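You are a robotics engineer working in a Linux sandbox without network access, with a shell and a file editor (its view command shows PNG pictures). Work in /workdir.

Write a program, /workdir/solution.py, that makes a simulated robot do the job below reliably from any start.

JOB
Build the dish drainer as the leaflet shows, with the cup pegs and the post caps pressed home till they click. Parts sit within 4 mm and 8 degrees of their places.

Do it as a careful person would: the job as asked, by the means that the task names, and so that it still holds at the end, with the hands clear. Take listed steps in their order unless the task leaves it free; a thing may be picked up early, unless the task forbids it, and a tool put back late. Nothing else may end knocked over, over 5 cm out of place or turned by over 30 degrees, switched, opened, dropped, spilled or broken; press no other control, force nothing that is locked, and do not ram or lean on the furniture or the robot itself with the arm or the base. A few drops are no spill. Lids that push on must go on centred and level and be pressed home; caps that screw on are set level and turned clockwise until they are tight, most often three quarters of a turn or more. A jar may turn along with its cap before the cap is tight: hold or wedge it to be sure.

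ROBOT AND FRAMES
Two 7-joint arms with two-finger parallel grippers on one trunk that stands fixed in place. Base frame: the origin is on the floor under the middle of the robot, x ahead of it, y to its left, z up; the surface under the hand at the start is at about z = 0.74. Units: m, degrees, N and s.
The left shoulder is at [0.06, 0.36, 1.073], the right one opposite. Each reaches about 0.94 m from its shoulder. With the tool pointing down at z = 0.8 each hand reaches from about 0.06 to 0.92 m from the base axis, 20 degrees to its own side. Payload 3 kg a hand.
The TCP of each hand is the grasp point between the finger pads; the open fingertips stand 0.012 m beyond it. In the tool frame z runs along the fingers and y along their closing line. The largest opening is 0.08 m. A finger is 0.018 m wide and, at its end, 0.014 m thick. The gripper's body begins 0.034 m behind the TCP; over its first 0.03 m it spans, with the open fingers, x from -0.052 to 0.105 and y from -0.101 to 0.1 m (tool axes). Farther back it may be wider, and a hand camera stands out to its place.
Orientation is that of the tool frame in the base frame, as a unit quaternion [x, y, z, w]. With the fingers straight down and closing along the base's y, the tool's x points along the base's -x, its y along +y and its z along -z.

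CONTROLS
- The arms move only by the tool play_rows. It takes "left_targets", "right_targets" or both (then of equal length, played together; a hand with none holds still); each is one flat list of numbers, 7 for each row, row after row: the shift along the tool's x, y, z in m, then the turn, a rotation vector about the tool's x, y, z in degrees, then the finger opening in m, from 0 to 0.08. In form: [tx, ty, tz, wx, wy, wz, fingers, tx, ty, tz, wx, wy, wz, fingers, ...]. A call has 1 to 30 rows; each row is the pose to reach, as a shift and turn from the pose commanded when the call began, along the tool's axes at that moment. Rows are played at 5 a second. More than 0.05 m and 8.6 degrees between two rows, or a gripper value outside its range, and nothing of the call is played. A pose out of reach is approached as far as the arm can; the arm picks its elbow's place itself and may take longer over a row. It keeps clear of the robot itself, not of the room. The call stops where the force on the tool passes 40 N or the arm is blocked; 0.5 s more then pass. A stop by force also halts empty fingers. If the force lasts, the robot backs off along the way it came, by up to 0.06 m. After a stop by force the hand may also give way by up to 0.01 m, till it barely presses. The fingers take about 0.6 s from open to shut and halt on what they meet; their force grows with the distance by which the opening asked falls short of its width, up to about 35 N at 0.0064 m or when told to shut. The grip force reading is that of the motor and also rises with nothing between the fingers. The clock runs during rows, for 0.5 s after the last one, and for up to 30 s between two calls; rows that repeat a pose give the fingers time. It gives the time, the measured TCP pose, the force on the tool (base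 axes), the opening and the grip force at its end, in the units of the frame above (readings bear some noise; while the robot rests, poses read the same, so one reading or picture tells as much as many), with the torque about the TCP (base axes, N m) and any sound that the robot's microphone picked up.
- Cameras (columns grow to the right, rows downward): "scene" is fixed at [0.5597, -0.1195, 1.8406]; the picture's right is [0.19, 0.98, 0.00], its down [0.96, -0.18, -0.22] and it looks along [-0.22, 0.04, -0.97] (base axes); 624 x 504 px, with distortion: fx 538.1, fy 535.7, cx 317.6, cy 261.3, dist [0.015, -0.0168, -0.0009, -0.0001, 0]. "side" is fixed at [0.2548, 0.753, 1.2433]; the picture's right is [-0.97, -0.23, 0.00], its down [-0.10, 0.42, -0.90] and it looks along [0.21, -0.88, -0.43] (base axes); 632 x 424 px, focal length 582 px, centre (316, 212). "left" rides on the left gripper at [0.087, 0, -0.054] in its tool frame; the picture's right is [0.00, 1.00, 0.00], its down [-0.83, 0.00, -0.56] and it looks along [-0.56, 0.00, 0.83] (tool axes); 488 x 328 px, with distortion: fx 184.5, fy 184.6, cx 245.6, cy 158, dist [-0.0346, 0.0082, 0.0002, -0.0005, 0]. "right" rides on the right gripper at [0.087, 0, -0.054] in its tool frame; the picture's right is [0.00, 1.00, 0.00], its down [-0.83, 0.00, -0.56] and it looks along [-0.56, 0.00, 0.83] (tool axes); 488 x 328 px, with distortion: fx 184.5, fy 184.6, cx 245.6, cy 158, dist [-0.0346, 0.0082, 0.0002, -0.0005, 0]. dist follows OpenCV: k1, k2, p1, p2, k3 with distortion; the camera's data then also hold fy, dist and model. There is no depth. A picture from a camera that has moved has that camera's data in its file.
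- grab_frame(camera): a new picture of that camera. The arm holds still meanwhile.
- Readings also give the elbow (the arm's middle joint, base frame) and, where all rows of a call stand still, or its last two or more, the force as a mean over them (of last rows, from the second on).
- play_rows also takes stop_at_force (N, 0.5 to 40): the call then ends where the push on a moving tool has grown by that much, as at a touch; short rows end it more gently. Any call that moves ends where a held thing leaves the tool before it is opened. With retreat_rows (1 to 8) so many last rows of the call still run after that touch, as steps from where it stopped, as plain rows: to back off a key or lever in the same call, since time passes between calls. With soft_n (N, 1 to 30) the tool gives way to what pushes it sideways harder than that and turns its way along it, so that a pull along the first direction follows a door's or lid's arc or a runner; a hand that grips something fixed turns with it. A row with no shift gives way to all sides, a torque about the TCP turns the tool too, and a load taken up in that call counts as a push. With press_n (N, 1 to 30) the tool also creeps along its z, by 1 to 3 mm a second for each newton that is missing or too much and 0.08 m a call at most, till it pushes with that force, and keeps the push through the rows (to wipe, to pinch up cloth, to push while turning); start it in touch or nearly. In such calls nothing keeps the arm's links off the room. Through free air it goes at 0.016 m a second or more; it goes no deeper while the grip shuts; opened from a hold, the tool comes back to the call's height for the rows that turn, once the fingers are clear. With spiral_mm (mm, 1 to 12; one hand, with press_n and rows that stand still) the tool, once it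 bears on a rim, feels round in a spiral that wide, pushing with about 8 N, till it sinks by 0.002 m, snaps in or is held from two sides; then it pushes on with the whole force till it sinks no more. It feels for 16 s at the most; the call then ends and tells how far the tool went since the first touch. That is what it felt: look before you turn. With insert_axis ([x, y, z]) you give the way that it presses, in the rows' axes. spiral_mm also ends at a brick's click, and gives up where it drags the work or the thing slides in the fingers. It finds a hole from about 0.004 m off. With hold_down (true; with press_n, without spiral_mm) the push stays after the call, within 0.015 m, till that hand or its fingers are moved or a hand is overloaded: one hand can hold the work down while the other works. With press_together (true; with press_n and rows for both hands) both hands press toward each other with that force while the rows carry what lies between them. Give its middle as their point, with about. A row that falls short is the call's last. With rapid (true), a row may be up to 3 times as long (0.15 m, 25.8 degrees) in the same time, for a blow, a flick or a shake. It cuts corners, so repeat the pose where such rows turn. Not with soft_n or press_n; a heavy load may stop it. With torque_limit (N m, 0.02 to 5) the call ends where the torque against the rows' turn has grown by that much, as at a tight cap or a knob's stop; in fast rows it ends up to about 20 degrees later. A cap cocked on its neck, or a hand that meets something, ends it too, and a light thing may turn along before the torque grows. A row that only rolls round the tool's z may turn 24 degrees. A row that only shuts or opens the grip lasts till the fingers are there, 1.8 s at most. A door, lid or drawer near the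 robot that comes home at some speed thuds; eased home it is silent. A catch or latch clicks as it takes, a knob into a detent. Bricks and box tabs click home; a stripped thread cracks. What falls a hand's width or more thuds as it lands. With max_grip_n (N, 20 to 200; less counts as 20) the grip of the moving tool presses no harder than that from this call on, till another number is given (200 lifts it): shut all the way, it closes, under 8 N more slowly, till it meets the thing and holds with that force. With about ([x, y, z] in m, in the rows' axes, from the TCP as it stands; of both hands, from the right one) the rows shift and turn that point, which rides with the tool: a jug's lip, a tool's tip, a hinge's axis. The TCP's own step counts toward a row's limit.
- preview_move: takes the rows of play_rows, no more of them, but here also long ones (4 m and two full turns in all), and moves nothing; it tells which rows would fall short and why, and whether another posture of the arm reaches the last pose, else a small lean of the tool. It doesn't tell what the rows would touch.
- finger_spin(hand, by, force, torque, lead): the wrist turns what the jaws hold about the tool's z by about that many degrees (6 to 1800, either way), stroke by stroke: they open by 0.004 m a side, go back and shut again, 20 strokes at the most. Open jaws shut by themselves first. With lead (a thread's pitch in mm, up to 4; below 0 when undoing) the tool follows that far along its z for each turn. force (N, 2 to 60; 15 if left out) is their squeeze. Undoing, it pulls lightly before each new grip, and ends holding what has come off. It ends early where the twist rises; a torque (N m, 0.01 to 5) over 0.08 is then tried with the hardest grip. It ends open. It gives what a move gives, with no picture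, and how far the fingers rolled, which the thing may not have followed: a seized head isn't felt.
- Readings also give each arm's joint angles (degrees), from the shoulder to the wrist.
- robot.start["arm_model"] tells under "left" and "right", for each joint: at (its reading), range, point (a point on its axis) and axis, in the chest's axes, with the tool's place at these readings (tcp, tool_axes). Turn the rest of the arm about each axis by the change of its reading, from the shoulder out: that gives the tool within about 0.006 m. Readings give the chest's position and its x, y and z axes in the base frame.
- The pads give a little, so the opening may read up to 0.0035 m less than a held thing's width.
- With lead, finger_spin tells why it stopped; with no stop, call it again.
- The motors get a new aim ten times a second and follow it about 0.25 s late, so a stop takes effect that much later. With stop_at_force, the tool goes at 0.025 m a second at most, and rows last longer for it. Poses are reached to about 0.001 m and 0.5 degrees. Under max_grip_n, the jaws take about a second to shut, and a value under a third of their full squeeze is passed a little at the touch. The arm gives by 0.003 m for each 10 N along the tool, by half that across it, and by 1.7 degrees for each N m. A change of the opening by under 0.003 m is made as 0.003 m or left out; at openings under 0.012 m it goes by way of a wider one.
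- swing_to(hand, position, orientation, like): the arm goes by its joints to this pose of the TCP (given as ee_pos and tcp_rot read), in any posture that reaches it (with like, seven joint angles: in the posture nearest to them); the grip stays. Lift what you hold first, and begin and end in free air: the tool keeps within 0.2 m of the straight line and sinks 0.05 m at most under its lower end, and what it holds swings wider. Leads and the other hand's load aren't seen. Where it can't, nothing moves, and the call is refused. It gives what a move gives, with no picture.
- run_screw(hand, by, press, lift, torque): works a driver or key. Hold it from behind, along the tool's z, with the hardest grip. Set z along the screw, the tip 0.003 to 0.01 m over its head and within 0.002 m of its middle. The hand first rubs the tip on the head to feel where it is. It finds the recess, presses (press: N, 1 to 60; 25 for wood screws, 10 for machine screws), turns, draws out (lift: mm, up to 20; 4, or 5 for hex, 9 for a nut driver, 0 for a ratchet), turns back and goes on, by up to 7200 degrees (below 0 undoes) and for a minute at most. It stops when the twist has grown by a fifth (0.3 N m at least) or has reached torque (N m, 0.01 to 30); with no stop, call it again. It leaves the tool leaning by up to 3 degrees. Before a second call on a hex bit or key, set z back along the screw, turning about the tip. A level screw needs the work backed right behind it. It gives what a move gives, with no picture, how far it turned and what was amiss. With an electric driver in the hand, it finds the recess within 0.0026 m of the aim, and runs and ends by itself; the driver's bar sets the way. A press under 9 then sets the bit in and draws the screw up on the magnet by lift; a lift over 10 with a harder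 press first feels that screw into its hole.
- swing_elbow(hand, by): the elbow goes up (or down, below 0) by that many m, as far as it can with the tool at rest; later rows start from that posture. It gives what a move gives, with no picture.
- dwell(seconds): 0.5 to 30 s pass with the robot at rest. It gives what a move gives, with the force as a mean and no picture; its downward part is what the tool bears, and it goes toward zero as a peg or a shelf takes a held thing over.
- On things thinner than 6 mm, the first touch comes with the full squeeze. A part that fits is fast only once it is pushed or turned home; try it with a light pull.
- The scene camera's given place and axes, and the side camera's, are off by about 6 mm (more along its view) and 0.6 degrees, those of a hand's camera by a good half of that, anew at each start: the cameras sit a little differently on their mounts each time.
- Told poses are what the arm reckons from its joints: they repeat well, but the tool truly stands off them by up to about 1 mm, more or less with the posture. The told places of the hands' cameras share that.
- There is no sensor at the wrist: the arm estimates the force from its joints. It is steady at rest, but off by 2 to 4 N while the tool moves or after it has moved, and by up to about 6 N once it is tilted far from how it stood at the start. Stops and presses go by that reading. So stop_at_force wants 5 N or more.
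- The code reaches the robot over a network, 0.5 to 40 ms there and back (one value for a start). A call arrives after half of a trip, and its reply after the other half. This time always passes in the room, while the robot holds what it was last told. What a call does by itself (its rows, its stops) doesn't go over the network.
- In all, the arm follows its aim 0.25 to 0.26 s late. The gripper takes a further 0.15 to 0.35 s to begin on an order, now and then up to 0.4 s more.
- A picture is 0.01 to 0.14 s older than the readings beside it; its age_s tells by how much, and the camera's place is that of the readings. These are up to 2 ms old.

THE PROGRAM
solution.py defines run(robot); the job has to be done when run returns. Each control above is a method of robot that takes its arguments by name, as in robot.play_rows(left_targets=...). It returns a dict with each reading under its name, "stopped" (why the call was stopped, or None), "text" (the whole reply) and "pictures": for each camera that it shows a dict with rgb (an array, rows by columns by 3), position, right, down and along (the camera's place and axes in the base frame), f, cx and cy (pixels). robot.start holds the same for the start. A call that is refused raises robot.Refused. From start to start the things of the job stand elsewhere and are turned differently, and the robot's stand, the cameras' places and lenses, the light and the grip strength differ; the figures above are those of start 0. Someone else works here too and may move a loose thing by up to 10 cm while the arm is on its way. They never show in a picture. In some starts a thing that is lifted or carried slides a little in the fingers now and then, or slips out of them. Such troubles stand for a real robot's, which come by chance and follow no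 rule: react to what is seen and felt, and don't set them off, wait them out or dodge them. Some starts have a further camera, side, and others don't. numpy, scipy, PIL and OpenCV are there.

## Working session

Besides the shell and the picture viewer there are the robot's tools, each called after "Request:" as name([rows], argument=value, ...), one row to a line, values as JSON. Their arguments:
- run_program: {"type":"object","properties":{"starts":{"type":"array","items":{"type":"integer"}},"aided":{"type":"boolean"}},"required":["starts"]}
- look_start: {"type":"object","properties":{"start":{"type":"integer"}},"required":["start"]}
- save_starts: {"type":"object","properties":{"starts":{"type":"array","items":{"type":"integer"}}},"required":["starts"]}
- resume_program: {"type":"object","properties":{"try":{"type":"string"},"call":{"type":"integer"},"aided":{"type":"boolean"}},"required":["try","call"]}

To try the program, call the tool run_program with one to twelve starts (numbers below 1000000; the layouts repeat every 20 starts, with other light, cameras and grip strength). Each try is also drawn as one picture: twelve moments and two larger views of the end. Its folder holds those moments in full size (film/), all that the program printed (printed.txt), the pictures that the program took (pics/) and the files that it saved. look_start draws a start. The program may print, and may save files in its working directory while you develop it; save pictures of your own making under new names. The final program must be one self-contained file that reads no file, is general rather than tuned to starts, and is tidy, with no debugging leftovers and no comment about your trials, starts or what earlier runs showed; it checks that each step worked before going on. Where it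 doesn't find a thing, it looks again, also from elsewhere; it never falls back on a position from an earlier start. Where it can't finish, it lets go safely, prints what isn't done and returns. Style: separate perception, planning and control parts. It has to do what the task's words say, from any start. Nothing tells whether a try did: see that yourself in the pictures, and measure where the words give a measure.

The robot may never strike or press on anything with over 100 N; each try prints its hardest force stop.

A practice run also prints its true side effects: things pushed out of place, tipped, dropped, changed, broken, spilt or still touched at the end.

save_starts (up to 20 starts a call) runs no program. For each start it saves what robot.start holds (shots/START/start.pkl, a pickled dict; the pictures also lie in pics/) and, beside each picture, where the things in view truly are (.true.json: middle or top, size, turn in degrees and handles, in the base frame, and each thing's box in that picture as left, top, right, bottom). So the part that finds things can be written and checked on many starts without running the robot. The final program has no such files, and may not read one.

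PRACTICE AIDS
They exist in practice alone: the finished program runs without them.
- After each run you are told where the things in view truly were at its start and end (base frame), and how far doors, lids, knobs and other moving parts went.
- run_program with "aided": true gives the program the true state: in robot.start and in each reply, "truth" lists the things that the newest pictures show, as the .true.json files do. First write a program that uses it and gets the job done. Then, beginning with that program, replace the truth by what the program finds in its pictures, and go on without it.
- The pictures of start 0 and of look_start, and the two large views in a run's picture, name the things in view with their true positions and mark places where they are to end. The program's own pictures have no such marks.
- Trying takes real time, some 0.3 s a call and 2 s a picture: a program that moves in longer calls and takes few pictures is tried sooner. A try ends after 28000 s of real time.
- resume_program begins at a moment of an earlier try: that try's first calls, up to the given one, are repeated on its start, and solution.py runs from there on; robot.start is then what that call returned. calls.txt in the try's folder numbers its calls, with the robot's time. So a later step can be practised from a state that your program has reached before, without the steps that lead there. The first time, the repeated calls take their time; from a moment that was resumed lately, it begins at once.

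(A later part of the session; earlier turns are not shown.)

```bash
cd /workdir; cat dev/p2*.py
```

```text
# ---------------------------------------------------------------------------
# Perception
# ---------------------------------------------------------------------------

Fit = namedtuple("Fit", "pose support count")

# How far a thing may be off a guess: its shift in m and its turn in degrees.
FLAT = np.array([0.02, 0.02, 1e-5, 1e-3, 1e-3, 10.0])
ROUND = np.array([0.02, 0.02, 1e-5, 1e-3, 1e-3, 1e-3])
LOOSE = np.array([0.02, 0.02, 0.006, 0.7, 0.7, 5.0])
SEATED = np.array([0.001, 0.001, 0.0005, 2.0, 2.0, 1.0])
GAMMA = 2.2
TABLE_AREA = (0.14, 0.96, -0.82, 0.58)
CELL = 0.01
LYING_HEIGHTS, PERCHED_HEIGHTS = spaced(0.005, 0.04, 0.004), spaced(0.047, 0.14, 0.008)


class View:
    """A picture with its camera; opening is that of the fingers which stand in it, if any."""

    def __init__(self, picture, mount=np.eye(4), opening=None):
        axes = np.column_stack([picture["right"], picture["down"], picture["along"]])
        self.told = np.eye(4)
        self.told[:3, :3] = Rotation.from_matrix(axes).as_matrix()
        self.told[:3, 3] = picture["position"]
        self.rgb = picture["rgb"].astype(np.float32)
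        self.light = (self.rgb / 255) ** GAMMA
        self.size = np.array(self.rgb.shape[1::-1])
        self.focal = np.array([picture["f"], picture.get("fy", picture["f"])])
        self.centre = np.array([picture["cx"], picture["cy"]])
        self.distortion = picture.get("dist", np.zeros(5))
        self.opening = opening
        self.remount(mount)

    def remount(self, mount):
        self.frame = self.told @ mount
        self.eye = self.frame[:3, 3]
        self.free = np.zeros(self.rgb.shape[:2], np.uint8)
        self.free[4:-4, 4:-4] = 1
        if self.opening is not None:
            palm = np.array([[-0.02, -0.1, -0.04], [0.019, 0.1, -0.034]])
            for box in [*finger_boxes(self.opening), palm]:
                self.paint(self.free, carry(self.tool, list(itertools.product(*box.T))), 0)

    @property
    def tool(self):
        return self.told @ inverse(CAMERA)

    def project(self, points, frame=None):
        frame = self.frame if frame is None else frame
        local = (points - frame[:3, 3]) @ frame[:3, :3]
        flat = np.clip(local[..., :2] / np.maximum(local[..., 2:], 1e-4), -3, 3)
        x, y = flat[..., 0], flat[..., 1]
        k1, k2, p1, p2, k3 = self.distortion
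        r2 = np.minimum(x * x + y * y, 4)
        gain = 1 + r2 * (k1 + r2 * (k2 + r2 * k3))
        bent = np.stack([x * gain + 2 * p1 * x * y + p2 * (r2 + 2 * x * x),
                         y * gain + p1 * (r2 + 2 * y * y) + 2 * p2 * x * y], -1)
        return bent * self.focal + self.centre

    def depth(self, points):
        return (points - self.eye) @ self.frame[:3, 2]

    def merit(self, points):
        """How well it shows the ground at these points: pixels to a mm, less for a slanting look."""
        rays = self.eye - points
        distance = np.linalg.norm(rays, axis=-1)
        return self.focal[0] * MM / distance * (rays[..., 2] / distance) ** 3

    def paint(self, image, solid, value):
        """Fill the outline of a convex solid, with a small margin."""
        solid = solid[self.depth(solid) > 0.005]
        if len(solid):
            hull = cv2.convexHull(np.round(self.project(solid)).astype(np.int32))
            cv2.fillConvexPoly(image, hull, value)
            cv2.polylines(image, [hull], True, value, 3)

    def cover(self, solids):
        """For each pixel, the depth of the nearest of these solids."""
        nearest = np.where(self.free, np.inf, -np.inf).astype(np.float32)
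        for solid in solids:
            layer = np.full(nearest.shape, np.inf, np.float32)
            self.paint(layer, solid, float(self.depth(solid).min()))
            np.minimum(nearest, layer, out=nearest)
        return nearest

    def sees(self, points, cover):
        pixels = np.clip(np.round(self.project(points)), 0, self.size - 1).astype(int)
        depth = self.depth(points)
        return (depth > 0.02) & (cover[pixels[:, 1], pixels[:, 0]] > depth - 0.01)

    def sample(self, pixels, image=None):
        image = self.rgb if image is None else image
        return cv2.remap(image, pixels.astype(np.float32), None, cv2.INTER_CUBIC)

    def visible_edges(self, shape, place, cover):
        """The model's edge points in view, with their pixels and inward normals in the picture."""
        edges = shape.edges(carry(inverse(place), self.eye))
        edges = chosen(edges, self.sees(carry(place, edges.points), cover))
        pixels = self.project(carry(place, edges.points))
        along = self.project(carry(place, edges.points + edges.along * 1e-4)) - pixels
        inward = self.project(carry(place, edges.points + edges.inward * 1e-4)) - pixels
        normals = unit(along[:, ::-1] * [1, -1])
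        return edges, pixels, normals * np.where((normals * inward).sum(1, keepdims=True) < 0, -1, 1)


def contrast(inner, outer, cue):
    """How strongly the colours on the two sides speak for an edge of this kind."""
    step = inner - outer
    signed = np.einsum("n...c,nc->n...", step, CUES[cue])
    unsigned = np.sqrt((step ** 2).mean(-1))
    is_any = (cue == ANY).reshape(-1, *[1] * (signed.ndim - 1))
    return np.where(is_any, unsigned, signed)


def trace(view, pixels, normals, cue, reach):
    """Along each normal: the offset of the best edge in pixels, and whether it is a clear one."""
    steps = np.arange(-reach - 1, reach + 1.01, 0.25)
    light = view.sample(pixels[:, None] + steps[:, None] * normals[:, None], view.light)
    level = np.maximum(light.mean((1, 2)), 1e-4)
    response = contrast(light[:, 6:], light[:, :-6], cue) / (GAMMA * level[:, None])
    steps = steps[3:-3]
    peaks = np.zeros(response.shape, bool)
    peaks[:, 1:-1] = (response[:, 1:-1] >= response[:, :-2]) & (response[:, 1:-1] > response[:, 2:])
    ranked = np.where(peaks, response * np.exp(-0.5 * (steps / reach) ** 2), -np.inf)
    best, rows = np.clip(ranked.argmax(1), 1, len(steps) - 2), np.arange(len(pixels))
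    before, peak, after = (response[rows, best + k] for k in (-1, 0, 1))
    offsets = steps[best] + 0.125 * (before - after) / np.minimum(before - 2 * peak + after, -1e-9)
    clear = peaks[rows, best] & (peak > 0.03 + 0.01 / level ** (1 / GAMMA))
    return np.where(clear, offsets, 0.0), clear


def adjust(residuals, values, spread):
    """One robust Gauss-Newton step on pixel residuals, with a prior that draws the values to zero."""
    now = residuals(values)
    slopes = np.stack([residuals(values + step) - now for step in np.diag(spread) * 1e-3], 1) * 1e3
    change = np.zeros(len(values))
    for scale in (2.0, 1.0, 0.5, 0.4, 0.4):
        weights = 4 / (1 + ((now + slopes @ change) / scale) ** 2)
        normal = slopes.T @ (slopes * weights[:, None]) + np.eye(len(values))
        change = -np.linalg.solve(normal, slopes.T @ (weights * now) + values / spread)
    return values + change * spread


def match(view, shape, place, cover, reach):
    """Model points, their normals, the edge pixels found for them, and the count of points tried."""
    edges, pixels, normals = view.visible_edges(shape, place, cover)
    if not len(pixels):
        return edges.points, normals, pixels, 0
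    offsets, clear = trace(view, pixels, normals, edges.cue, reach)
    found = pixels + offsets[:, None] * normals
    return edges.points[clear], normals[clear], found[clear], len(pixels)


def freed(shape):
    """The spread for a standing thing whose height is measured too."""
    return (FLAT if shape.symmetry else ROUND) + (0, 0, 0.001, 0, 0, 0)


def nudges(turns=(0,), heights=(0,)):
    return [pose(z=height, yaw=turn) for turn in turns for height in heights]


def leanings(shape):
    """The ways in which a part may lean in its holes."""
    return [pose(roll=lean) for lean in ((0, -2.5, 2.5, -5, 5) if shape is HOOP else (0,))]


def scan(views, covers, shape, guesses, shifts=np.zeros((1, 3))):
    """The guess, and its shift along its own axes, that puts the most contrast on the model's edges."""
    best_score, best = -np.inf, guesses[0]
    for place in guesses:
        total, count = np.zeros(len(shifts)), 10
        for view, cover in zip(views, covers):
            edges, _, normals = view.visible_edges(shape, place, cover)
            if len(normals):
                keep = slice(None, None, 1 + len(normals) * len(views) // 200)
                edges, normals = chosen(edges, keep), normals[keep, None]
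                pixels = view.project(carry(place, edges.points[:, None] + shifts))
                inner, outer = view.sample(pixels + 0.8 * normals), view.sample(pixels - 0.8 * normals)
                strength = contrast(inner, outer, edges.cue) / (20 + (inner + outer).mean(-1) / 2)
                total, count = total + np.tanh(3 * strength).sum(0), count + len(normals)
        if total.max() / count > best_score:
            best_score, best = total.max() / count, place @ pose(*shifts[total.argmax()])
    return best


def fit(views, shape, guess, spread=None, solids=(), radius=0.0, variants=None, pivot=0.0):
    """Refine a pose on the pictures' edges. Support is the share of visible edge that agrees.

    The search takes in level shifts up to the radius and the given variants of the guess.
    The thing turns about the point that lies at the pivot's height.
    """
    if not views:
        return Fit(guess, 0.0, 0)
    if spread is None:
        spread = FLAT if shape.symmetry else ROUND
    solids = [solid for solid in solids if solid[:, 2].max() > guess[2, 3] + 0.02]
    covers = [view.cover(solids) for view in views]
    if radius or variants:
        pixel = np.linalg.norm(guess[:3, 3] - views[0].eye) / views[0].focal[0]
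        line = np.unique(spaced(-radius, radius, np.clip(0.7 * pixel, 0.0006, 0.002)))
        shifts = lattice(line, line, [0])
        shifts = shifts[np.linalg.norm(shifts, axis=1) <= radius]
        guess = scan(views[:1], covers, shape, [guess @ variant for variant in variants or nudges()], shifts)

    def place(trial):
        return guess @ about(pivot, twist(trial))

    def residuals(trial):
        return np.concatenate([((view.project(carry(place(trial), points)) - found) * normals).sum(1)
                               for view, (points, normals, found, _) in zip(views, matches)])

    values = np.zeros(6)
    for reach in (2.5, 1.5, 1.25, 1.25):
        matches = [match(view, shape, place(values), cover, reach) for view, cover in zip(views, covers)]
        values = adjust(residuals, values, spread)
    tried = sum(entry[3] for entry in matches)
    return Fit(place(values), (np.abs(residuals(values)) < 0.8).sum() / max(tried, 1), tried)


def fit_held(view, shape, held, least=-0.003, most=0.0):
    """A held part's pose in the tool frame, if it has swung between the pads or slid down this far."""
    handling = HANDLING[shape]
    swings = sorted(np.unique(spaced(-handling.swing, handling.swing, 1.2)), key=abs)
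    slides = spaced(least, most, 0.0015) if most else [0]
    variants = [about(handling.height, pose(z=-slide, roll=swing)) for slide in slides for swing in swings]
    spread = np.array([1e-4, 3e-4, 0.002 if most else 1e-4, 1.2 if handling.swing else 0.01, 0.01, 0.01])
    # A hoop's leg is faint beside what lies behind it, so each of its swings is fitted by itself.
    model, groups = (HELD_HOOP, [[variant] for variant in variants]) if shape is HOOP else (shape, [variants])
    found = max((fit([view], model, view.tool @ held, spread, variants=group, pivot=handling.height)
                 for group in groups), key=lambda each: each.support)
    return found._replace(pose=inverse(view.tool) @ found.pose)


def table_grid(step, z, area=TABLE_AREA):
    x0, x1, y0, y1 = area
    return np.stack(np.broadcast_arrays(np.arange(x0, x1, step)[:, None], np.arange(y0, y1, step), z), -1)


def slope_map(views, masks, grid, cue):
    """Which way, and how clearly, the cue rises at the points of a level grid."""
    slopes, weights = 0, 1e-5
    for view, mask in zip(views, masks):
        pixels = view.project(grid)
        valid = cv2.erode(view.sample(pixels, mask), np.ones((3, 3))) * (view.depth(grid) > 0.02)
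        weight = valid * view.merit(grid) ** 2
        colours = cv2.GaussianBlur(view.sample(pixels), (0, 0), 0.6)
        slope = np.stack(np.gradient(colours @ CUES[cue]))
        slopes = slopes + slope * weight / (np.linalg.norm(slope, axis=0) + 2 + 0.04 * colours.mean(-1))
        weights = weights + weight
    return (slopes / weights).astype(np.float32)


def spot(views, mark, heights, most, area=TABLE_AREA, solids=()):
    """Level poses at which a mark shows, the clearest first; what the solids hide is left out."""
    radii = np.linalg.norm(mark.points[:, :2], axis=1)
    step = 0.004 if radii.max() > 0.1 else 0.002
    half, signs = int(radii.max() / step) + 2, np.where(mark.cue == mark.cue[0], 1, -1)[:, None]
    kernels = {}
    for turn in np.arange(-90, 90, max(2, 0.15 / radii.max())) if np.ptp(radii) > 0.005 else [0]:
        cells = np.round(carry(pose(yaw=turn), mark.points)[:, :2] / step).astype(int) + half
        kernels[turn] = np.zeros((2 * half + 1, 2 * half + 1, 2), np.float32)
        np.add.at(kernels[turn], tuple(cells.T), (carry(pose(yaw=turn), mark.inward) * signs)[:, :2] / len(cells))
    masks = [(view.cover(solids) == np.inf).astype(np.uint8) for view in views]
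    ground = table_grid(step, TABLE, area)
    best, levels_and_turns = np.full(ground.shape[:2], -np.inf), np.zeros((*ground.shape[:2], 2))
    for height in heights:
        slopes = slope_map(views, masks, ground + (0, 0, height), mark.cue[0])
        for turn, kernel in kernels.items():
            score = sum(cv2.filter2D(slopes[k], -1, kernel[..., k], borderType=cv2.BORDER_CONSTANT) for k in (0, 1))
            levels_and_turns[score > best] = TABLE + height, turn
            np.maximum(best, score, out=best)
    rows, columns = np.nonzero((best > 0.15) & (best >= cv2.dilate(best, np.ones((9, 9)))))
    order = np.argsort(-best[rows, columns])[:most]
    if _LAST.get('v'): print(np.round(best[rows, columns][order], 2))  # DEBUG
    return [pose(*ground[i, j, :2], *levels_and_turns[i, j]) for i, j in zip(rows[order], columns[order])]


def spot_standing(views, shape, most):
    """Rough poses of a thing that stands on the table."""
    return [at_height(place, TABLE) for place in spot(views, shape.mark, [shape.mark.points[0, 2]], most)]


def fit_fallen(views, model, guess, solids):
    """Refine the pose of a part that may lie in any way."""
    spread = np.array([0.003, 0.003, 0.003, 4, 4, 4 if model.symmetry else 1e-3])
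    return fit(views, model, guess, spread, solids, pivot=model.height / 2)


def holes_near_foot(views, covers, place):
    """Whether a lying pot has been taken the wrong way round: its band of holes is nearer to the rim."""
    lead = 0
    for view, cover in zip(views, covers):
        for x, y, _ in circle(27, 0, count=72)[26:47]:
            lines = carry(place, [[(x, y, z) for z in spaced(low, low + 0.016, MM)] for low in (0.008, 0.076)])
            if view.sees(lines.reshape(-1, 3), cover).all():
                foot, rim = np.log(view.sample(view.project(lines)).mean(-1) + 10).std(1)
                lead += np.tanh(20 * (foot - rim))
    return lead > 0


def follow_sign(views, sign, mark, solids):
    """Fit a fallen part, starting from the pose at which its mark showed."""
    covers, spine = [view.cover(solids) for view in views], mark
    fine = np.array([-2.5, 0, 2.5]) * np.ptp(sign.tilts) / 112
    for model, angles, slide, rise in ((sign.core, (sign.turns, sign.tilts, [0]), sign.slide, sign.rise),
                                       (sign.core, (fine / 2, fine, [0]), 0.003, 0.0025),
                                       (sign.model, ([0], [0], sign.spins), 0.001, 0.0025)):
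        guesses = [spine @ pose(0, 0, 0, *turn) @ inverse(sign.spine) for turn in lattice(*angles)]
        shifts = lattice(spaced(-slide, slide, 0.002), (-0.5, 0, 0.5), spaced(-rise, rise, 0.0025)) * (1, rise, 1)
        spine = scan(views, covers, model, guesses, shifts @ sign.spine[:3, :3].T) @ sign.spine
    found = fit_fallen(views, sign.model, spine @ inverse(sign.spine), solids)
    if sign.model is LYING_POT and holes_near_foot(views, covers, found.pose):
        return found._replace(pose=found.pose @ about(POT.height / 2, pose(roll=180)))
    return found


def find_base(view, support=0.55):
    guesses = [guess @ pose(yaw=turn) for guess in spot_standing([view], BASE, 2) for turn in (0, 180)]
    variants = nudges((-1.5, 0, 1.5), (-0.008, 0, 0.008))
    fits = [fit([view], BASE, guess, LOOSE, (), 0.012, variants) for guess in guesses]
    best = max(fits, key=lambda found: found.support * found.count, default=None)
    return best.pose if best and best.support > support else None


def calibrate(views, base):
    """The camera's true seat on its hand and the base's pose, from several views; None if they disagree."""
    spread = np.r_[[0.004] * 3, [0.5] * 3, 0.02, 0.02, 0.003, 1e-3, 1e-3, 10, [0.0003] * 3 * len(views)]
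    values = np.zeros(len(spread))
    for radius, variants in ((0.014, nudges((-1, 0, 1), spaced(-0.012, 0.012, 0.006))), (0.004, nudges())):
        place = base @ twist(values[6:12])
        singles = [fit([view], BASE, place, LOOSE, (), radius, variants) for view in views]
        bar = max(0.4, 0.75 * max(single.support for single in singles))
        matches = [(view, *match(view, BASE, single.pose, view.cover(()), 1.25)[:3])
                   for view, single in zip(views, singles) if single.support > bar]
        if len(matches) < 3:
            return None

        def residuals(trial):
            mount, place = twist(trial[:6]), base @ twist(trial[6:12])
            return np.concatenate([
                ((view.project(carry(place, points) + slack, view.told @ mount) - found) * normals).sum(1)
                for (view, points, normals, found), slack in zip(matches, trial[12:].reshape(-1, 3))])

        for _ in range(4):
            values = adjust(residuals, values, spread)
        for view in views:
            view.remount(twist(values[:6]))
    if np.abs(values[12:]).max() > 0.0015:
        return None
    return twist(values[:6]), base @ twist(values[6:12])


def wood_mask(view, base):
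    """Which pixels show the table's wood: its hue is learnt round the base, and grey on the base."""
    logs = np.log(cv2.GaussianBlur(view.rgb, (0, 0), 1.0) + 6)
    hue = logs[..., 0] - logs[..., 2]
    cover, learnt = view.cover(()), []
    for ring in (square_edge(270, 420, 0, ANY), square_edge(140, 300, 8, ANY)):
        points = carry(base, ring.points)
        points = points[view.sees(points, cover)]
        if len(points) < 20:
            return None
        learnt.append(view.sample(view.project(points)[None], hue))
    wood, grey = np.percentile(learnt[0], 70), np.median(learnt[1])
    return cv2.medianBlur((hue > grey + 0.6 * (wood - grey)).astype(np.uint8), 3) * view.free


def map_table(views, base):
    """The table's outline, and how high something may stand on each cell of its grid.

    Space is empty wherever some camera sees wood through it.
    """
    masks = [(view, mask) for view in views if (mask := wood_mask(view, base)) is not None]
    heights = np.zeros(table_grid(CELL, 0).shape[:2])
    standing = np.ones(heights.shape, bool)
    for height in np.arange(0, 0.3, CELL):
        grid = table_grid(CELL, TABLE + height)
        empty = np.any([(view.sample(view.project(grid), mask) > 0) & (view.depth(grid) > 0.02)
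                        for view, mask in masks], 0)
        if height == 0:
            _, labels, sizes, _ = cv2.connectedComponentsWithStats(empty.astype(np.uint8), connectivity=4)
            top = labels == 1 + sizes[1:, cv2.CC_STAT_AREA].argmax()
            hull = cv2.convexHull(np.argwhere(top)[:, ::-1].astype(np.int32))
            inside = cv2.fillConvexPoly(np.zeros(heights.shape, np.uint8), hull, 1)
            standing &= cv2.erode(inside, np.ones((5, 5))) > 0
        standing &= ~empty
        heights[standing] = height + CELL
    return inside > 0, heights
```

```bash
cd /workdir; cat dev/p3*.py
```

```text
def best_views(views, place, count=2):
    """The views that show a place most sharply."""
    point = place[None, :3, 3]
    views = [view for view in views if view.sees(point, view.cover(()))[0]]
    return sorted(views, key=lambda view: -view.merit(point[0]))[:count]


def sits_at(shape, place, slot):
    """Whether a part at this pose is down in its seat."""
    x, y, z = carry(inverse(slot) @ place, [0, 0, 0.01]) - (0, 0, 0.01)
    turn = wrap(heading(place) - heading(slot), 180) if shape.symmetry else 0
    level = shape is not RAIL or abs(place[2, 1]) * 0.165 < 0.004
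    return np.hypot(x, y) < 0.004 and abs(z) < 0.004 and abs(turn) < 4 and tilt(place) < 9 and level


class Thing:
    """A shape at a pose; the model is the look by which it was found, the seat its place in the drainer."""

    def __init__(self, shape, place, model=None, seat=None):
        self.shape, self.pose, self.model, self.seat = shape, place, model or shape, seat
        self.trapped = self.hopeless = False

    @property
    def fallen(self):
        return tilt(self.pose) > 10

    @property
    def middle(self):
        return carry(self.pose, [0, 0, self.shape.height / 2])

    @property
    def points(self):
        return carry(self.pose, self.shape.points)

    @property
    def solids(self):
        return [carry(self.pose, solid) for solid in self.shape.solids]

    @property
    def tops(self):
        return highest(self.points) if self.fallen else carry(self.pose, self.shape.tops)

    def overlaps(self, others):
        """Whether it shares ground with any of the others."""
        if any(other.shape is self.shape and apart(self.pose, other.pose) < 0.02 for other in others):
            return True
        ground = cKDTree(np.concatenate([other.tops[:, :2] for other in others]))
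        return (ground.query(self.tops[::3, :2])[0] < 0.005).mean() > 0.3


class World:
    """What is known of the table: the base, the racks, the loose parts, the built ones (with their
    poses on the base), the highest that other things (the clutter) may stand, and the bench: the
    bare stretch of the table that belongs to this job."""

    def __init__(self, base):
        self.base, self.racks, self.loose, self.hands = base, [], [], []
        self.built, self.holes, self.first_views = {}, {}, []
        self.table = self.bench = np.ones(table_grid(CELL, 0).shape[:2], bool)
        self.clutter = np.zeros((0, 3))

    def slot(self, shape, index):
        """Where a part is to go; rails and caps follow the pins of the posts as these were measured."""
        place = ON_BASE[shape][index]
        posts = {RAIL: (index, index + 2), CAP: (index,)}.get(shape, ())
        if posts and all((POST, post) in self.built for post in posts):
            pins = np.array([carry(self.built[POST, post], [0, 0, POST.height]) for post in posts])
            x, y, _ = pins[-1] - pins[0]
            place = pose(*pins.mean(0)[:2], place[2, 3], -np.degrees(np.arctan2(x, y)))
        return self.base @ place

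    def open_slots(self, shape):
        return [index for index in range(len(ON_BASE[shape])) if (shape, index) not in self.built]

    def free_holes(self, shape):
        return [hole for hole in self.holes.get(shape, ())
                if all(part.fallen or apart(hole, part.pose) > 0.01 for part in self.loose)]

    def fitted(self, shape, index, place):
        self.built[shape, index] = inverse(self.base) @ (place if shape is POST else self.slot(shape, index))

    def take_in(self, part):
        """Enter a part that was found: as built, if it sits in a place that needs no click."""
        for index in self.open_slots(part.shape) if HANDLING[part.shape].margin else ():
            if sits_at(part.shape, part.pose, self.slot(part.shape, index)):
                self.fitted(part.shape, index, part.pose)
                return
        self.loose.append(part)

    def parts(self, shape):
        return [part for part in self.loose if part.shape is shape and not part.hopeless]

    def strays(self, shape):
        """The parts to be retrieved before another one of this shape is fitted."""
        return [part for part in self.loose if not part.hopeless and (
            part.trapped or (part.fallen and (part.shape is shape or self.on_base(pose(*part.middle)))))]

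    def things(self, *left_out):
        fitted = [Thing(shape, self.base @ place) for (shape, _), place in self.built.items()]
        loose = [thing for thing in self.hands + self.loose if thing not in left_out]
        return [Thing(BASE, self.base)] + self.racks + fitted + loose

    def solids(self, *left_out):
        return [solid for thing in self.things(*left_out) for solid in thing.solids]

    def tops(self, *left_out):
        return np.concatenate([thing.tops for thing in self.things(*left_out)])

    def changed(self, gone=(), come=()):
        """The world as it would be with some loose parts gone and others come."""
        scene = copy.copy(self)
        scene.loose = [part for part in self.loose if part not in gone] + list(come)
        return scene

    def loosened(self):
        """The world with those built parts counted as loose that can simply be lifted out again."""
        held = {(RAIL, index % 2) for shape, index in self.built if shape is CAP}
        held |= {(POST, index + end) for shape, index in self.built if shape is RAIL for end in (0, 2)}
        free = [(shape, index) for shape, index in self.built if HANDLING[shape].margin and (shape, index) not in held]
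        scene = self.changed(come=[Thing(seat[0], self.base @ self.built[seat], seat=seat) for seat in free])
        scene.built = {seat: place for seat, place in self.built.items() if seat not in free}
        return scene

    def at_step(self, shape):
        """The world as it will be when the parts of this shape are due."""
        done = ORDER[:ORDER.index(shape)]
        later = self.changed([part for part in self.loose if part.shape in done])
        later.built = {(kind, index): place for kind in done for index, place in enumerate(ON_BASE[kind])}
        later.built.update(self.built)
        return later

    def cells(self, points):
        cells = np.round((points[:, :2] - TABLE_AREA[::2]) / CELL).astype(int)
        return tuple(np.clip(cells, 0, np.array(self.table.shape) - 1).T)

    def on_table(self, points):
        return self.table[self.cells(points)]

    def on_base(self, place):
        return (np.abs(difference(self.base, place)[:2]) < BASE.box[0, 1, :2]).all()

    def candidates(self, views, shape):
        """Fits for a thing that stands on the table, the best first."""
        known, solids, fits = self.things(), self.solids(), []
        variants = nudges((-1.5, 0, 1.5)) if shape.symmetry else nudges()
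        for guess in spot_standing(views, shape, 20 if shape.symmetry else 60):
            near = best_views(views, shifted(guess, z=shape.height))
            if near and not Thing(shape, guess).overlaps(known):
                fits.append(fit(near, shape, guess, None, solids, 0.006, variants))
        return sorted((found for found in fits if found.count > 30), key=lambda found: -found.support)

    def find_racks(self, views, support):
        """Find each rack together with the parts that stand in it."""
        plates = [found.pose @ pose(yaw=turn) for found in self.candidates(views, RACK)[:6] for turn in (0, 180)]
        for kinds in ((HOOP,), (PEG, POST)):
            rack = stocked_rack(*kinds)
            fits = [fit(best_views(views, plate, 3), rack, plate, radius=0.005) for plate in plates]
            best = max(fits, key=lambda found: found.support, default=None)
            note('rack', best, [round(float(f.support), 2) for f in fits])  # DEBUG
            if best and best.support > support and not self.parts(kinds[0]):
                self.racks.append(Thing(RACK, best.pose))
                parts = [Thing(kind, best.pose @ place) for kind in kinds for place in IN_RACK[kind]]
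                self.holes.update({kind: [part.pose for part in parts] for kind in kinds})
                self.loose += parts

    def find_parts(self, views, shape, support):
        """Find the parts of this shape that are still missed."""
        for found in self.candidates(views, shape):
            part = Thing(shape, found.pose)
            if len(self.parts(shape)) < len(self.open_slots(shape)) and found.support > support:
                if not part.overlaps(self.things()) and self.on_table(part.pose[None, :3, 3])[0]:
                    note(shape.name, found)  # DEBUG
                    self.loose.append(part)

    def screens(self, *left_out):
        """The solids of the parts, which may hide a fallen one."""
        return [solid for thing in self.things(*left_out) if thing.shape not in (BASE, RACK) for solid in thing.solids]

    def refresh(self, views, centre):
        """Follow the parts on the table near a place, which a falling part may have shifted."""
        for part in self.loose:
            if part.shape.mark and not part.fallen and np.linalg.norm((part.middle - centre)[:2]) < 0.25:
                variants = nudges((-4, -2, 0, 2, 4)) if part.shape is RAIL else nudges()
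                near = best_views(views, part.pose, 3)
                found = fit(near, part.shape, part.pose, None, self.solids(part), 0.015, variants)
                if found.support > 0.65 and found.count > 40:
                    part.pose = found.pose

    def fits_in_holes(self, views, shape):
        """Fits for a part that has dropped into a rack's holes or into a place on the base."""
        holes = self.free_holes(shape) + [self.slot(shape, index) for index in self.open_slots(shape)]
        model = shape.sunk(0.019) if shape in IN_RACK else shape
        for hole in holes:
            near = best_views(views, shifted(hole, z=shape.height), 4)
            if len(near) > 1:
                yield fit(near, model, hole, SEATED * (1, 1, 6, 1, 1, 1), self.solids(), 0.002, leanings(shape)), model

    def fits_by_signs(self, views, shape, centre, radius):
        """Fits for a part that lies anyhow within the radius of the centre."""
        clutter, masks = cKDTree(self.clutter[:, :2]), self.screens()
        screens = self.screens(*self.parts(RAIL)) if shape is not RAIL else masks
        for sign, (heights, most) in itertools.product(SIGNS[shape], ((LYING_HEIGHTS, 9), (PERCHED_HEIGHTS, 6))):
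            reach = radius + sign.mark.points.max() + 0.01
            area = np.repeat(centre[:2], 2) + np.array([-1, 1, -1, 1]) * reach
            marks = [mark for mark in spot(views, sign.mark, heights, 80, area, masks)
                     if self.on_table(mark[None, :3, 3])[0] and clutter.query(mark[:2, 3])[0] > CELL]
            for mark in marks[:most]:
                near = best_views(views, mark, 4)
                if len(near) > 1:
                    found = follow_sign(near, sign, mark, screens)
                    sure = found.support > 0.75 and not self.on_base(mark)
                    if found.count > 130 and (sure or (found.support > 0.5 and self.is_new(sign.model, found))):
                        yield found, sign.model

    def is_new(self, model, found):
        """Whether the edges of a fit were not there when the table was first surveyed."""
        before = fit(best_views(self.first_views, found.pose, 4), model, found.pose, SEATED)
        return before.support < 0.5 * found.support

    def find_stray(self, views, shape, centre, radius, doubt):
        """Parts of this shape that may be near a place, in whatever pose, the likeliest first.

        The doubt is the error in height that these views may leave.
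        """
        taken, strays = [thing.middle for thing in self.things() if thing.shape is shape], []
        fits = [*self.fits_in_holes(views, shape), *self.fits_by_signs(views, shape, centre, radius)]
        for found, model in sorted(fits, key=lambda entry: -entry[0].support * min(entry[0].count, 100)):
            part = Thing(shape, found.pose, model)
            anew = all(np.linalg.norm(part.middle - other) > 0.015 for other in taken)
            sound = found.support > 0.55 and found.count > 40 and part.points[:, 2].min() > TABLE - doubt
            if found.support > 0.5: note('   stray', shape.name, part.middle, round(tilt(part.pose)), round(found.support, 2), found.count, anew, sound)  # DEBUG
            if anew and sound and np.linalg.norm((part.middle - centre)[:2]) < 1.5 * radius:
                strays.append(part)
                taken.append(part.middle)
        return strays

    def missing(self):
        return [shape for shape in ORDER if len(self.parts(shape)) < len(self.open_slots(shape))]

    def survey(self, views, support=0.66):
        """Map the table, and find what is still missed, if its fit has this support."""
        self.first_views = views
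        self.table, heights = map_table(views, self.base)
        if len(self.racks) < 2:
            self.find_racks(views, support)
        for shape in self.missing():
            if shape.mark:
                self.find_parts(views, shape, support)
        grid = table_grid(CELL, TABLE + heights)
        tops = self.tops()[:, :2]
        known = cKDTree(self.tops(*self.parts(CAP))[:, :2]).query(grid[..., :2])[0] < 0.03
        self.clutter = grid[~known & (heights > 0.035)]
        bare = (heights == 0) | (cKDTree(tops).query(grid[..., :2])[0] < 0.03)
        self.bench = self.table & bare & (grid[..., 1] < tops[:, 1].max() + 0.05)
```

```bash
cd /workdir; cat dev/p4*.py
```

```text
# ---------------------------------------------------------------------------
# Planning
# ---------------------------------------------------------------------------

SIDES = {"left": 1, "right": -1}
OTHER = {"left": "right", "right": "left"}
LEANS = (0, 10, -10, 20, -20, 30, -30)
SKEWS = (0, 15, -15, 30, -30, 45, -45)
SHORTS = (0, 0.003, 0.006, 0.008, 0.0095)
EASY, HARD = 3.0, 5.0
PARKED_JOINTS = [-45, 0, 0, 135, 0, 45, -45]
LANE = ((0, 0.24), (-0.15, 0.22), (-0.15, 0.1), (-0.15, -0.03), (-0.15, -0.22), (0, -0.25))

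# A way for the hand to stand on a part: its turn about the part's axis, and the fingers' opening.
Stand = namedtuple("Stand", "cost turn opening")
Plan = namedtuple("Plan", "cost side part grip take put")
Grasp = namedtuple("Grasp", "cost side part grip skew width handed opening blockers", defaults=(0, ()))
NO_STAND = Stand(np.inf, 0, 0)


def shoulder(side):
    return np.array([0.06, 0.36 * SIDES[side], 1.073])


def bearing(side, tool):
    x, y, _ = tool[:3, 3] - shoulder(side)
    return np.degrees(np.arctan2(y, x))


def aimed(x, y, z, yaw=0.0, pitch=0.0, roll=0.0):
    """The tool's pose: pointing down with this yaw, and then leaning by the pitch and roll."""
    return pose(x, y, z, yaw) @ twist([0, 0, 0, roll, pitch, 0]) @ DOWN


def tool_angles(side, tool):
    """The tool's yaw, counted within the wrist's range, and its pitch and roll."""
    _, _, z, w = Rotation.from_matrix((tool @ DOWN)[:3, :3]).as_quat()
    yaw = 2 * np.degrees(np.arctan2(z, w))
    roll, pitch = difference(pose(yaw=yaw), tool @ DOWN)[3:5]
    middle = bearing(side, tool) - 45 * SIDES[side]
    return np.array([middle + wrap(yaw - middle), pitch, roll])


def wrist(side, tool):
    """The middle of the wrist, which lies behind the hand and toward the shoulder."""
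    behind = carry(tool, [0, 0, -0.21])
    toward = shoulder(side) - behind
    return behind + 0.088 * unit(toward - tool[:3, 2] * (toward @ tool[:3, 2]))


def stretch(side, tool):
    return np.linalg.norm(wrist(side, tool) - shoulder(side))


def strain(side, tool):
    """How awkward a pose is for the arm; infinite if it is out of reach."""
    yaw, towards = tool_angles(side, tool)[0], bearing(side, tool)
    near, far = sorted((stretch(side, tool), stretch(side, shifted(tool, z=0.12))))
    hand = carry(tool, [(0, 0, 0), (0, 0, -0.2)])[:, :2] - shoulder(OTHER[side])[:2]
    crosses = np.linalg.norm(hand, axis=1).min() < 0.3 or (hand[:, 1] * SIDES[side]).min() < -0.1
    if abs(yaw - towards + 45 * SIDES[side]) > 150 or near < 0.205 or far > 0.71 or crosses:
        return np.inf
    return abs(yaw - towards / 3) / 90 + max(0.24 - near, far - 0.66, 0) * 50


def within_reach(side, tool, reserve=0.025):
    """The pose, drawn toward the shoulder or away from it as far as the arm needs."""
    out = pose(yaw=bearing(side, tool))[:3, 0] * 0.01
    while stretch(side, tool) > 0.715 - reserve:
        tool = shifted(tool, *-out)
    while stretch(side, tool) < 0.205 + reserve:
        tool = shifted(tool, *out)
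    return tool


def parking(side):
    return aimed(0.38, 0.68 * SIDES[side], 1.08)


def viewpoint(side, x, y, height, yaw=0, pitch=0):
    """The tool's pose that puts its camera at this height over a place on the table."""
    tool = pose(x, y, TABLE + height, yaw, pitch) @ DOWN @ pose(*-CAMERA[:3, 3])
    return within_reach(side, tool)


def grip_on(shape, lean):
    """The tool's pose on a part; a leaning hand grips higher, to keep its fingertips off the ground."""
    handling = HANDLING[shape]
    height = handling.height + 0.009 * abs(np.sin(np.radians(lean)))
    return pose(z=height, yaw=handling.yaw, pitch=lean) @ DOWN


def gripping(place, grip):
    """The tool's pose for this grip on a part that may lean a little: the hand does not lean with it."""
    tool = upright(place) @ grip
    tool[:3, 3] = carry(place, grip[:3, 3])
    return tool


def settled(held, grip):
    """A part's pose in the tool frame once the pads have centred it and squared it up."""
    off = difference(np.eye(4), inverse(held @ grip))
    return inverse(grip @ pose(off[0], 0, off[2], pitch=off[4]))


def gap(boxes, tool, tops):
    """The least room between these boxes of the hand and the points, on its way straight down."""
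    down = -tool[2, :3]
    level = unit(np.cross(np.eye(3), down))
    normals = np.r_[level, -level, np.diag(np.sign(down))]
    normals = normals[np.linalg.norm(normals, axis=1) > 0.5].T
    ends = boxes.mean(1) @ normals + (boxes[:, 1] - boxes[:, 0]) / 2 @ np.abs(normals)
    return ((carry(inverse(tool), tops) @ normals)[:, None] - ends).max(-1).min(initial=1.0)


def underside(boxes, tool):
    """The height of the lowest corner of these boxes of the hand."""
    return (carry(tool, boxes.mean(1))[:, 2] - (boxes[:, 1] - boxes[:, 0]) / 2 @ np.abs(tool[2, :3])).min()


def hand_room(side, tool, tops):
    lowest = underside(HAND, tool)
    tops = tops[tops[:, 2] > lowest - 0.015]
    to_wrist = wrist(side, tool) - tops
    to_wrist[:, 2] = np.maximum(to_wrist[:, 2], 0)
    return min(lowest - TABLE, gap(HAND, tool, tops), np.linalg.norm(to_wrist, axis=1).min(initial=1.0) - 0.075)


def crowding(side, tool, width, tops, clutter):
    """The cost of coming straight down to a pose, and the best opening for it.

    The clutter's heights are only upper bounds, so the hand may cut into them, at a price.
    """
    room = hand_room(side, tool, tops)
    if room < 0.003:
        return np.inf, 0
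    room = min(room, hand_room(side, tool, clutter) - CELL / 2)
    if room < -0.02:
        return np.inf, 0
    tops = np.r_[tops, clutter]
    tops = tops[np.linalg.norm(tops[:, :2] - tool[:2, 3], axis=1) < width / 2 + 0.05]
    choices = []
    for slack, cost in ((0.007, 0), (0.005, 0.3), (0.0035, 0.7), (0.0025, 1.4)):
        free = gap(finger_boxes(width + 2 * slack), tool, tops)
        choices.append((cost + max(0.005 - free, 0) * 500 if free > 0.001 else np.inf, width + 2 * slack))
    cost, opening = min(choices)
    return cost + max(0.015 - room, 0) * 200, opening


def around(points, place):
    return points[np.linalg.norm(points[:, :2] - place[:2, 3], axis=1) < 0.26]


def between(one, other):
    """The level gap between two things."""
    return cKDTree(one.tops[:, :2]).query(other.tops[:, :2])[0].min()


def is_barred(side, tool, barred):
    return any(side == arm and (np.abs(tool - other) < (0.15, 0.15, 0.15, 0.01)).all() for arm, other in barred)


def best_stand(side, shape, place, grip, tops, clutter, barred=()):
    tops, clutter = around(tops, place), around(clutter, place)
    step = shape.symmetry or (5 if shape is CAP else 15)
    tools = {turn: place @ pose(yaw=turn) @ grip for turn in range(0, 360, step)}
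    best = NO_STAND
    for cost, turn in sorted((strain(side, tool), turn) for turn, tool in tools.items()):
        if cost >= best.cost:
            break
        if not is_barred(side, tools[turn], barred):
            more, opening = crowding(side, tools[turn], HANDLING[shape].width, tops, clutter)
            best = min(best, Stand(cost + more, turn, opening))
    return best


def plan_move(world, parts, target, barred=(), sides=tuple(SIDES)):
    """The best part, arm and grasp for bringing one of these parts to the target; None if none does."""
    shape, best = parts[0].shape, None
    beside = {part: world.tops(part) for part in parts}
    there = world.tops(*world.hands, *(parts if len(parts) == 1 else ()))
    clutter = world.clutter if target[2, 3] < TABLE + 0.005 else world.clutter[:0]
    for lean in LEANS:
        grip, cost = grip_on(shape, lean), abs(lean) / 10
        for side in sides:
            if best and best.cost <= cost:
                return best
            put = best_stand(side, shape, target, grip, there, clutter, barred)
            for part in parts if put.cost < np.inf else ():
                take = best_stand(side, shape, upright(part.pose), grip, beside[part], world.clutter, barred)
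                if cost + put.cost + take.cost < (best.cost if best else np.inf):
                    best = Plan(cost + put.cost + take.cost, side, part, grip, take, put)
    return best


def cost_to_take(world, part, place, leans=LEANS):
    """How hard it would be to pick the part up, if it stood at this place."""
    tops, best = world.tops(part), np.inf
    for lean in leans:
        for side in SIDES if best > abs(lean) / 10 else ():
            stand = best_stand(side, part.shape, place, grip_on(part.shape, lean), tops, world.clutter)
            best = min(best, stand.cost + abs(lean) / 10)
    return best


def free_places(world, part, starts, radius, margin):
    """Poses on the bare table where the part has room, shifted as little as may be from the starts."""
    edge = table_grid(CELL, 0)[~world.bench]
    ground = cKDTree(np.r_[world.tops(part), world.clutter, edge][:, :2])
    outline = part.shape.points[:: 1 + len(part.shape.points) // 80]
    steps = (0.005, 0.02) if part.shape is RAIL else (0.02, 0.02)
    for x, y in sorted(lattice(*(spaced(-radius, radius, step) for step in steps)), key=np.linalg.norm):
        for start in starts:
            points = carry(start, outline) + (x, y, 0)
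            if world.on_table(points).all() and ground.query(points[:, :2])[0].min() > margin:
                yield shifted(start, x, y)


def plan_setting_aside(world, part, suits, radius):
    """The nearest free place that suits, on the table or in the part's rack, and the move there."""
    here = at_height(upright(part.pose), TABLE)
    turns = (0, wrap(heading(world.base) - heading(here), 180)) if part.shape is RAIL else (0,)
    places = free_places(world, part, [here @ pose(yaw=turn) for turn in turns], radius, 0.012)
    if part.shape in IN_RACK:
        places = sorted(world.free_holes(part.shape), key=lambda hole: apart(hole, here))
    if not part.fallen and cost_to_take(world, part, upright(part.pose)) < np.inf:
        for place in itertools.islice(filter(suits, places), 30):
            plan = plan_move(world, [part], place)
            if plan:
                return plan, place
    return None


def plan_clearing(world):
    """The next move for a loose part that the growing drainer would put out of the hands' reach."""
    for part in world.parts(RAIL) + world.parts(CAP):
        later = world.at_step(part.shape).changed(world.parts(RAIL))
        cost = cost_to_take(later, part, upright(part.pose))
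        if cost > HARD and cost > cost_to_take(world, part, upright(part.pose)) + 1:
            move = plan_making_room(world, part)
            if move:
                return move
    return None


def plan_making_room(world, part):
    """Set the part aside, or else first a part that takes up the room for it."""
    def handy(scene, item, place):
        return cost_to_take(scene.at_step(item.shape), item, place, (0,)) < EASY

    def aside(scene, radius):
        return plan_setting_aside(scene, part, lambda place: handy(scene, part, place), radius)

    def out_of_the_way(other, wish):
        wished = Thing(part.shape, wish)

        def suits(place):
            moved = Thing(other.shape, place)
            return (apart(place, other.pose) > 0.004 and between(moved, wished) > 0.015
                    and handy(world.changed(come=[wished]), other, place)
                    and handy(world.changed([other], [moved]), part, wish))

        return plan_setting_aside(world, other, suits, 0.2)

    move = aside(world, 0.1)
    for other in world.parts(RAIL) + world.parts(CAP):
        if move is None and other is not part and between(part, other) < 0.08:
            freed_move = aside(world.changed([other]), 0.1)
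            move = freed_move and out_of_the_way(other, freed_move[1])
    return move or aside(world, 0.3)


def plan_relay(world, part, target):
    """A move to a place from which one arm can bring the part to the target."""
    def suits(place):
        moved = Thing(part.shape, place)
        scene = world.changed([part], [moved])
        return cost_to_take(scene, moved, place, (0,)) < EASY and plan_move(scene, [moved], target) is not None

    return plan_setting_aside(world, part, suits, 0.3)


def ways_to_grip(part):
    """The handles of a part that lies anyhow, each with a pose of the tool on it from above."""
    steps = range(0, 360, 15)
    turns = Rotation.from_euler("XY", lattice(steps, steps), degrees=True).as_matrix()
    for handle in HANDLES[part.shape]:
        frame = part.pose @ handle.frame
        if not handle.flat:
            frame = frame @ pose(roll=-np.degrees(np.arctan2(frame[2, 1], frame[2, 2])))
        axes = frame[:3, :3] @ (turns[np.abs(turns[:, 1, 1]) > 0.99] if handle.flat else turns)
        for attitude in axes[(axes[:, 2, 2] < -0.65) & (np.abs(axes[:, 2, 1]) < 0.55)]:
            tool = frame.copy()
            tool[:3, :3] = attitude
            yield handle, tool


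def offer(side, grip):
    """The giving hand's pose that shows a part upright, in mid air, to the other hand."""
    x, y, _ = grip[:3, 2]
    tool = pose(yaw=-80 * SIDES[side] - np.degrees(np.arctan2(y, x))) @ grip
    tool[:3, 3] = 0.36, -0.05 * SIDES[side], 0.95
    return tool


def leaves_room(shape, handle, grip):
    """Whether the other hand can take the part from above out of this grip."""
    camera_away = carry(inverse(grip), [0, 0, HANDLING[shape].height])[0] < 0
    return handle.spare and camera_away and abs(grip[2, 2]) < 0.3


def way_to_lay(shape, held):
    """The cost and the tool's pose for letting go of a part low over the table, upright if it can stand."""
    ways, fingers = [], finger_boxes(0.03)
    rolls = (45, -45) if shape is RAIL else ()
    for pitch, roll in [(pitch, 0) for pitch in range(-20, 61, 10)] + [(0, roll) for roll in rolls]:
        tool = aimed(0, 0, 0, 0, pitch, roll)
        part = Thing(shape, tool @ held)
        foot = part.points[:, 2].min()
        lowest = min(foot, underside(fingers, tool) - 0.001, underside(HAND, tool) - 0.006)
        slant = abs(wrap(tilt(part.pose), 180 if shape is RAIL else 360))
        if shape in (CAP, RAIL) or (shape is POT and slant < 10):
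            cost = max(slant - 25, slant / 10) / 10
        else:
            cost = (part.middle[2] - lowest) * 40
        ways.append((cost + (foot - lowest) * 40 + abs(pitch) / 100, at_height(tool, TABLE - lowest)))
    return min(ways, key=lambda way: way[0])


def plan_laying_down(world, side, load, width, barred):
    """The tool's pose from which to let go of a load, at a free place that both hands reach."""
    part = way_to_lay(load.shape, load.pose)[1] @ load.pose
    x, y, _ = part[:3, 1 if load.shape is RAIL else 2]
    facing = wrap(heading(world.base), 180) - np.degrees(np.arctan2(y, x))
    turns = (90, -90) if load.shape is RAIL else (0, 45, -45, 90, -90, 180)
    starts, tops = [pose(0.33, 0, 0, facing + turn) @ part for turn in turns], world.tops()
    for margin in (0.05, 0.03, 0.012):
        for place in itertools.islice(free_places(world, load, starts, 0.28, margin), 300):
            tool = place @ inverse(load.pose)
            cost = strain(side, tool) + crowding(side, tool, width, around(tops, tool), world.clutter)[0]
            if cost < HARD and not is_barred(side, tool, barred):
                return tool
    return None


def skewing(tool, skew):
    """A turn about the plumb line through the TCP."""
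    return pose(*tool[:3, 3], skew) @ pose(*-tool[:3, 3])


def grasp_cost(grasp, tops, clutter):
    """The cost of a grasp among these points, and the opening for it.

    Pads that stand askew to the part turn it as they close, and it needs room for that.
    """
    part, skew, slant = grasp.part, grasp.skew, np.radians(abs(grasp.skew))
    tool = part.pose @ grasp.grip
    cost, opening = crowding(grasp.side, tool, grasp.width / np.cos(slant) + 0.021 * np.tan(slant), tops, clutter)
    fingers = finger_boxes(opening)
    if cost == np.inf or opening > 0.08 or underside(fingers, tool) < TABLE + 0.0008:
        return np.inf, 0
    ready, boxes = tool @ pose(z=-0.03), np.r_[HAND, fingers]
    rooms = [gap(boxes, ready, np.r_[tops, part.tops]), gap(boxes, DOWN, carry(DOWN @ inverse(tool), part.points))]
    for turn in (skew / 2, skew) if skew else ():
        rooms.append(gap(part.shape.box, shifted(skewing(tool, turn) @ part.pose, z=0.007), tops) + 0.003)
    return (cost, opening) if min(rooms) > 0.001 else (np.inf, 0)


def hindrance(grasp, tops):
    """What these points add to the cost of a grasp."""
    return grasp_cost(grasp, tops, tops[:0])[0] - grasp_cost(grasp, tops[:0], tops[:0])[0]


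def grasps(part, takers):
    """All grasps on a part that lies anyhow, whatever lies round it, the easiest first."""
    shape, choices = part.shape, []
    for handle, square in ways_to_grip(part):
        grip = inverse(part.pose) @ square
        cost = tilt(square @ DOWN) / 30 + abs(square[2, 1]) * 4 + np.linalg.norm(square[:3, 3] - part.middle) * 10
        laying = 5 + way_to_lay(shape, inverse(grip))[0]
        for side in SIDES:
            handed = (OTHER[side] in takers and leaves_room(shape, handle, grip)
                      and strain(side, offer(side, grip)) < np.inf)
            choices += [Grasp(cost + laying * (not handed) + abs(skew) / 5, side, part,
                              inverse(part.pose) @ skewing(square, skew) @ square, skew, handle.width, handed)
                        for skew in SKEWS]
    return sorted(choices, key=lambda choice: choice.cost)


def takers_for(world, part, target, barred):
    """The arms that could bring a part down on the target."""
    tops = world.tops(part)
    return [side for side in SIDES if target is not None and any(
        best_stand(side, part.shape, target, grip_on(part.shape, lean), tops, tops[:0], barred).cost < np.inf
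        for lean in LEANS)]


def plan_rescue(world, part, target, barred, movable):
    """The best grasp on a part that lies anyhow: to hand it over for the target, or else to lay it down.

    The grasp names those of the movable things that have to be taken out of its way first.
    """
    tops, clutter = around(world.tops(part, *movable), part.pose), around(world.clutter, part.pose)
    others = {other: near for other in movable if len(near := around(other.tops, part.pose))}
    best, least = None, np.inf
    for full in grasps(part, takers_for(world, part, target, barred)):
        if full.cost >= least:
            break
        if hand_room(full.side, part.pose @ full.grip @ pose(z=-SHORTS[-1]), tops) < 0.003:
            continue
        for short in SHORTS:
            grasp = full._replace(grip=full.grip @ pose(z=-short))
            cost = full.cost + short * 150 + strain(grasp.side, part.pose @ grasp.grip)
            if cost >= least or is_barred(grasp.side, part.pose @ grasp.grip, barred):
                break
            if cost + grasp_cost(grasp, tops, clutter)[0] < least:
                blockers = [other for other, near in others.items() if hindrance(grasp, near) > HARD]
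                staying = np.concatenate([tops] + [near for other, near in others.items() if other not in blockers])
                more, opening = grasp_cost(grasp, staying, clutter)
                cost += more + 10 * len(blockers)
                if cost < least:
                    best, least = grasp._replace(cost=cost, opening=opening, blockers=blockers), cost
    return best


def plan_stowing(world, blocker, grasp):
    """A move that takes a blocker out of a grasp's way, to where it can be picked up again."""
    def suits(place):
        tops = Thing(blocker.shape, place).tops
        return (hindrance(grasp, tops) < EASY
                and cost_to_take(world.changed([grasp.part]), blocker, place) < HARD)

    return plan_setting_aside(world, blocker, suits, 0.3)


def plan_retrieval(world, part, target, barred):
    """The grasp on a stray part and, if something stands in its way, the move that has to come first."""
    scene = world.loosened()
    movable = [other for other in scene.loose if other is not part and not (other.fallen or other.hopeless)]
    while (grasp := plan_rescue(scene, part, target, barred, movable)) and grasp.blockers:
        for blocker in sorted(grasp.blockers, key=lambda other: -other.middle[2]):
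            if move := plan_stowing(scene, blocker, grasp):
                return grasp, move
        movable = [other for other in movable if other not in grasp.blockers]
    return grasp, None


def track(corners):
    """Points 1 cm apart along a level way."""
    legs = zip(corners, corners[1:])
    return np.concatenate([a + np.outer(spaced(0, 1, CELL / (np.linalg.norm(b - a) + 1e-6)), b - a) for a, b in legs])


def cruising_height(world, tools, load=None):
    """The TCP's height at which the hand and its load clear all that lies under these poses."""
    tops = np.r_[world.tops(), world.clutter]
    ground = np.full(world.table.shape, TABLE, np.float32)
    np.maximum.at(ground, world.cells(tops), tops[:, 2])
    ground = cv2.dilate(ground, np.ones((5, 5)))
    carried = np.r_[HAND_POINTS, load.points] if load else HAND_POINTS
    points = np.concatenate([carry(at_height(tool, 0), carried) for tool in tools])
    return (ground[world.cells(points)] - points[:, 2]).max() + 0.03


def plan_route(world, side, start, end):
    """The corners of a way for a load: round tall things, among which a fallen part is out of reach."""
    tops = np.r_[world.tops(), world.clutter]
    tall = cKDTree(tops[tops[:, 2] > TABLE + 0.06, :2])
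    facing = pose(*world.base[:2, 3], 1.0, wrap(heading(world.base), 180))
    lane = [facing @ pose(x, y) @ DOWN for x, y in LANE]
    lane = [tool[:2, 3] for tool in lane if 0.22 < stretch(side, tool) < 0.66]
    detours = [lane[first:last][::way] for first in range(len(lane)) for last in range(first, len(lane) + 1)
               for way in (1, -1)]

    def cost(corners):
        points = track(corners)
        return (1 + 5 * np.clip(2 - tall.query(points)[0] / 0.04, 0, 1)).sum()

    return min(([start[:2, 3], *detour, end[:2, 3]] for detour in detours), key=cost)
```

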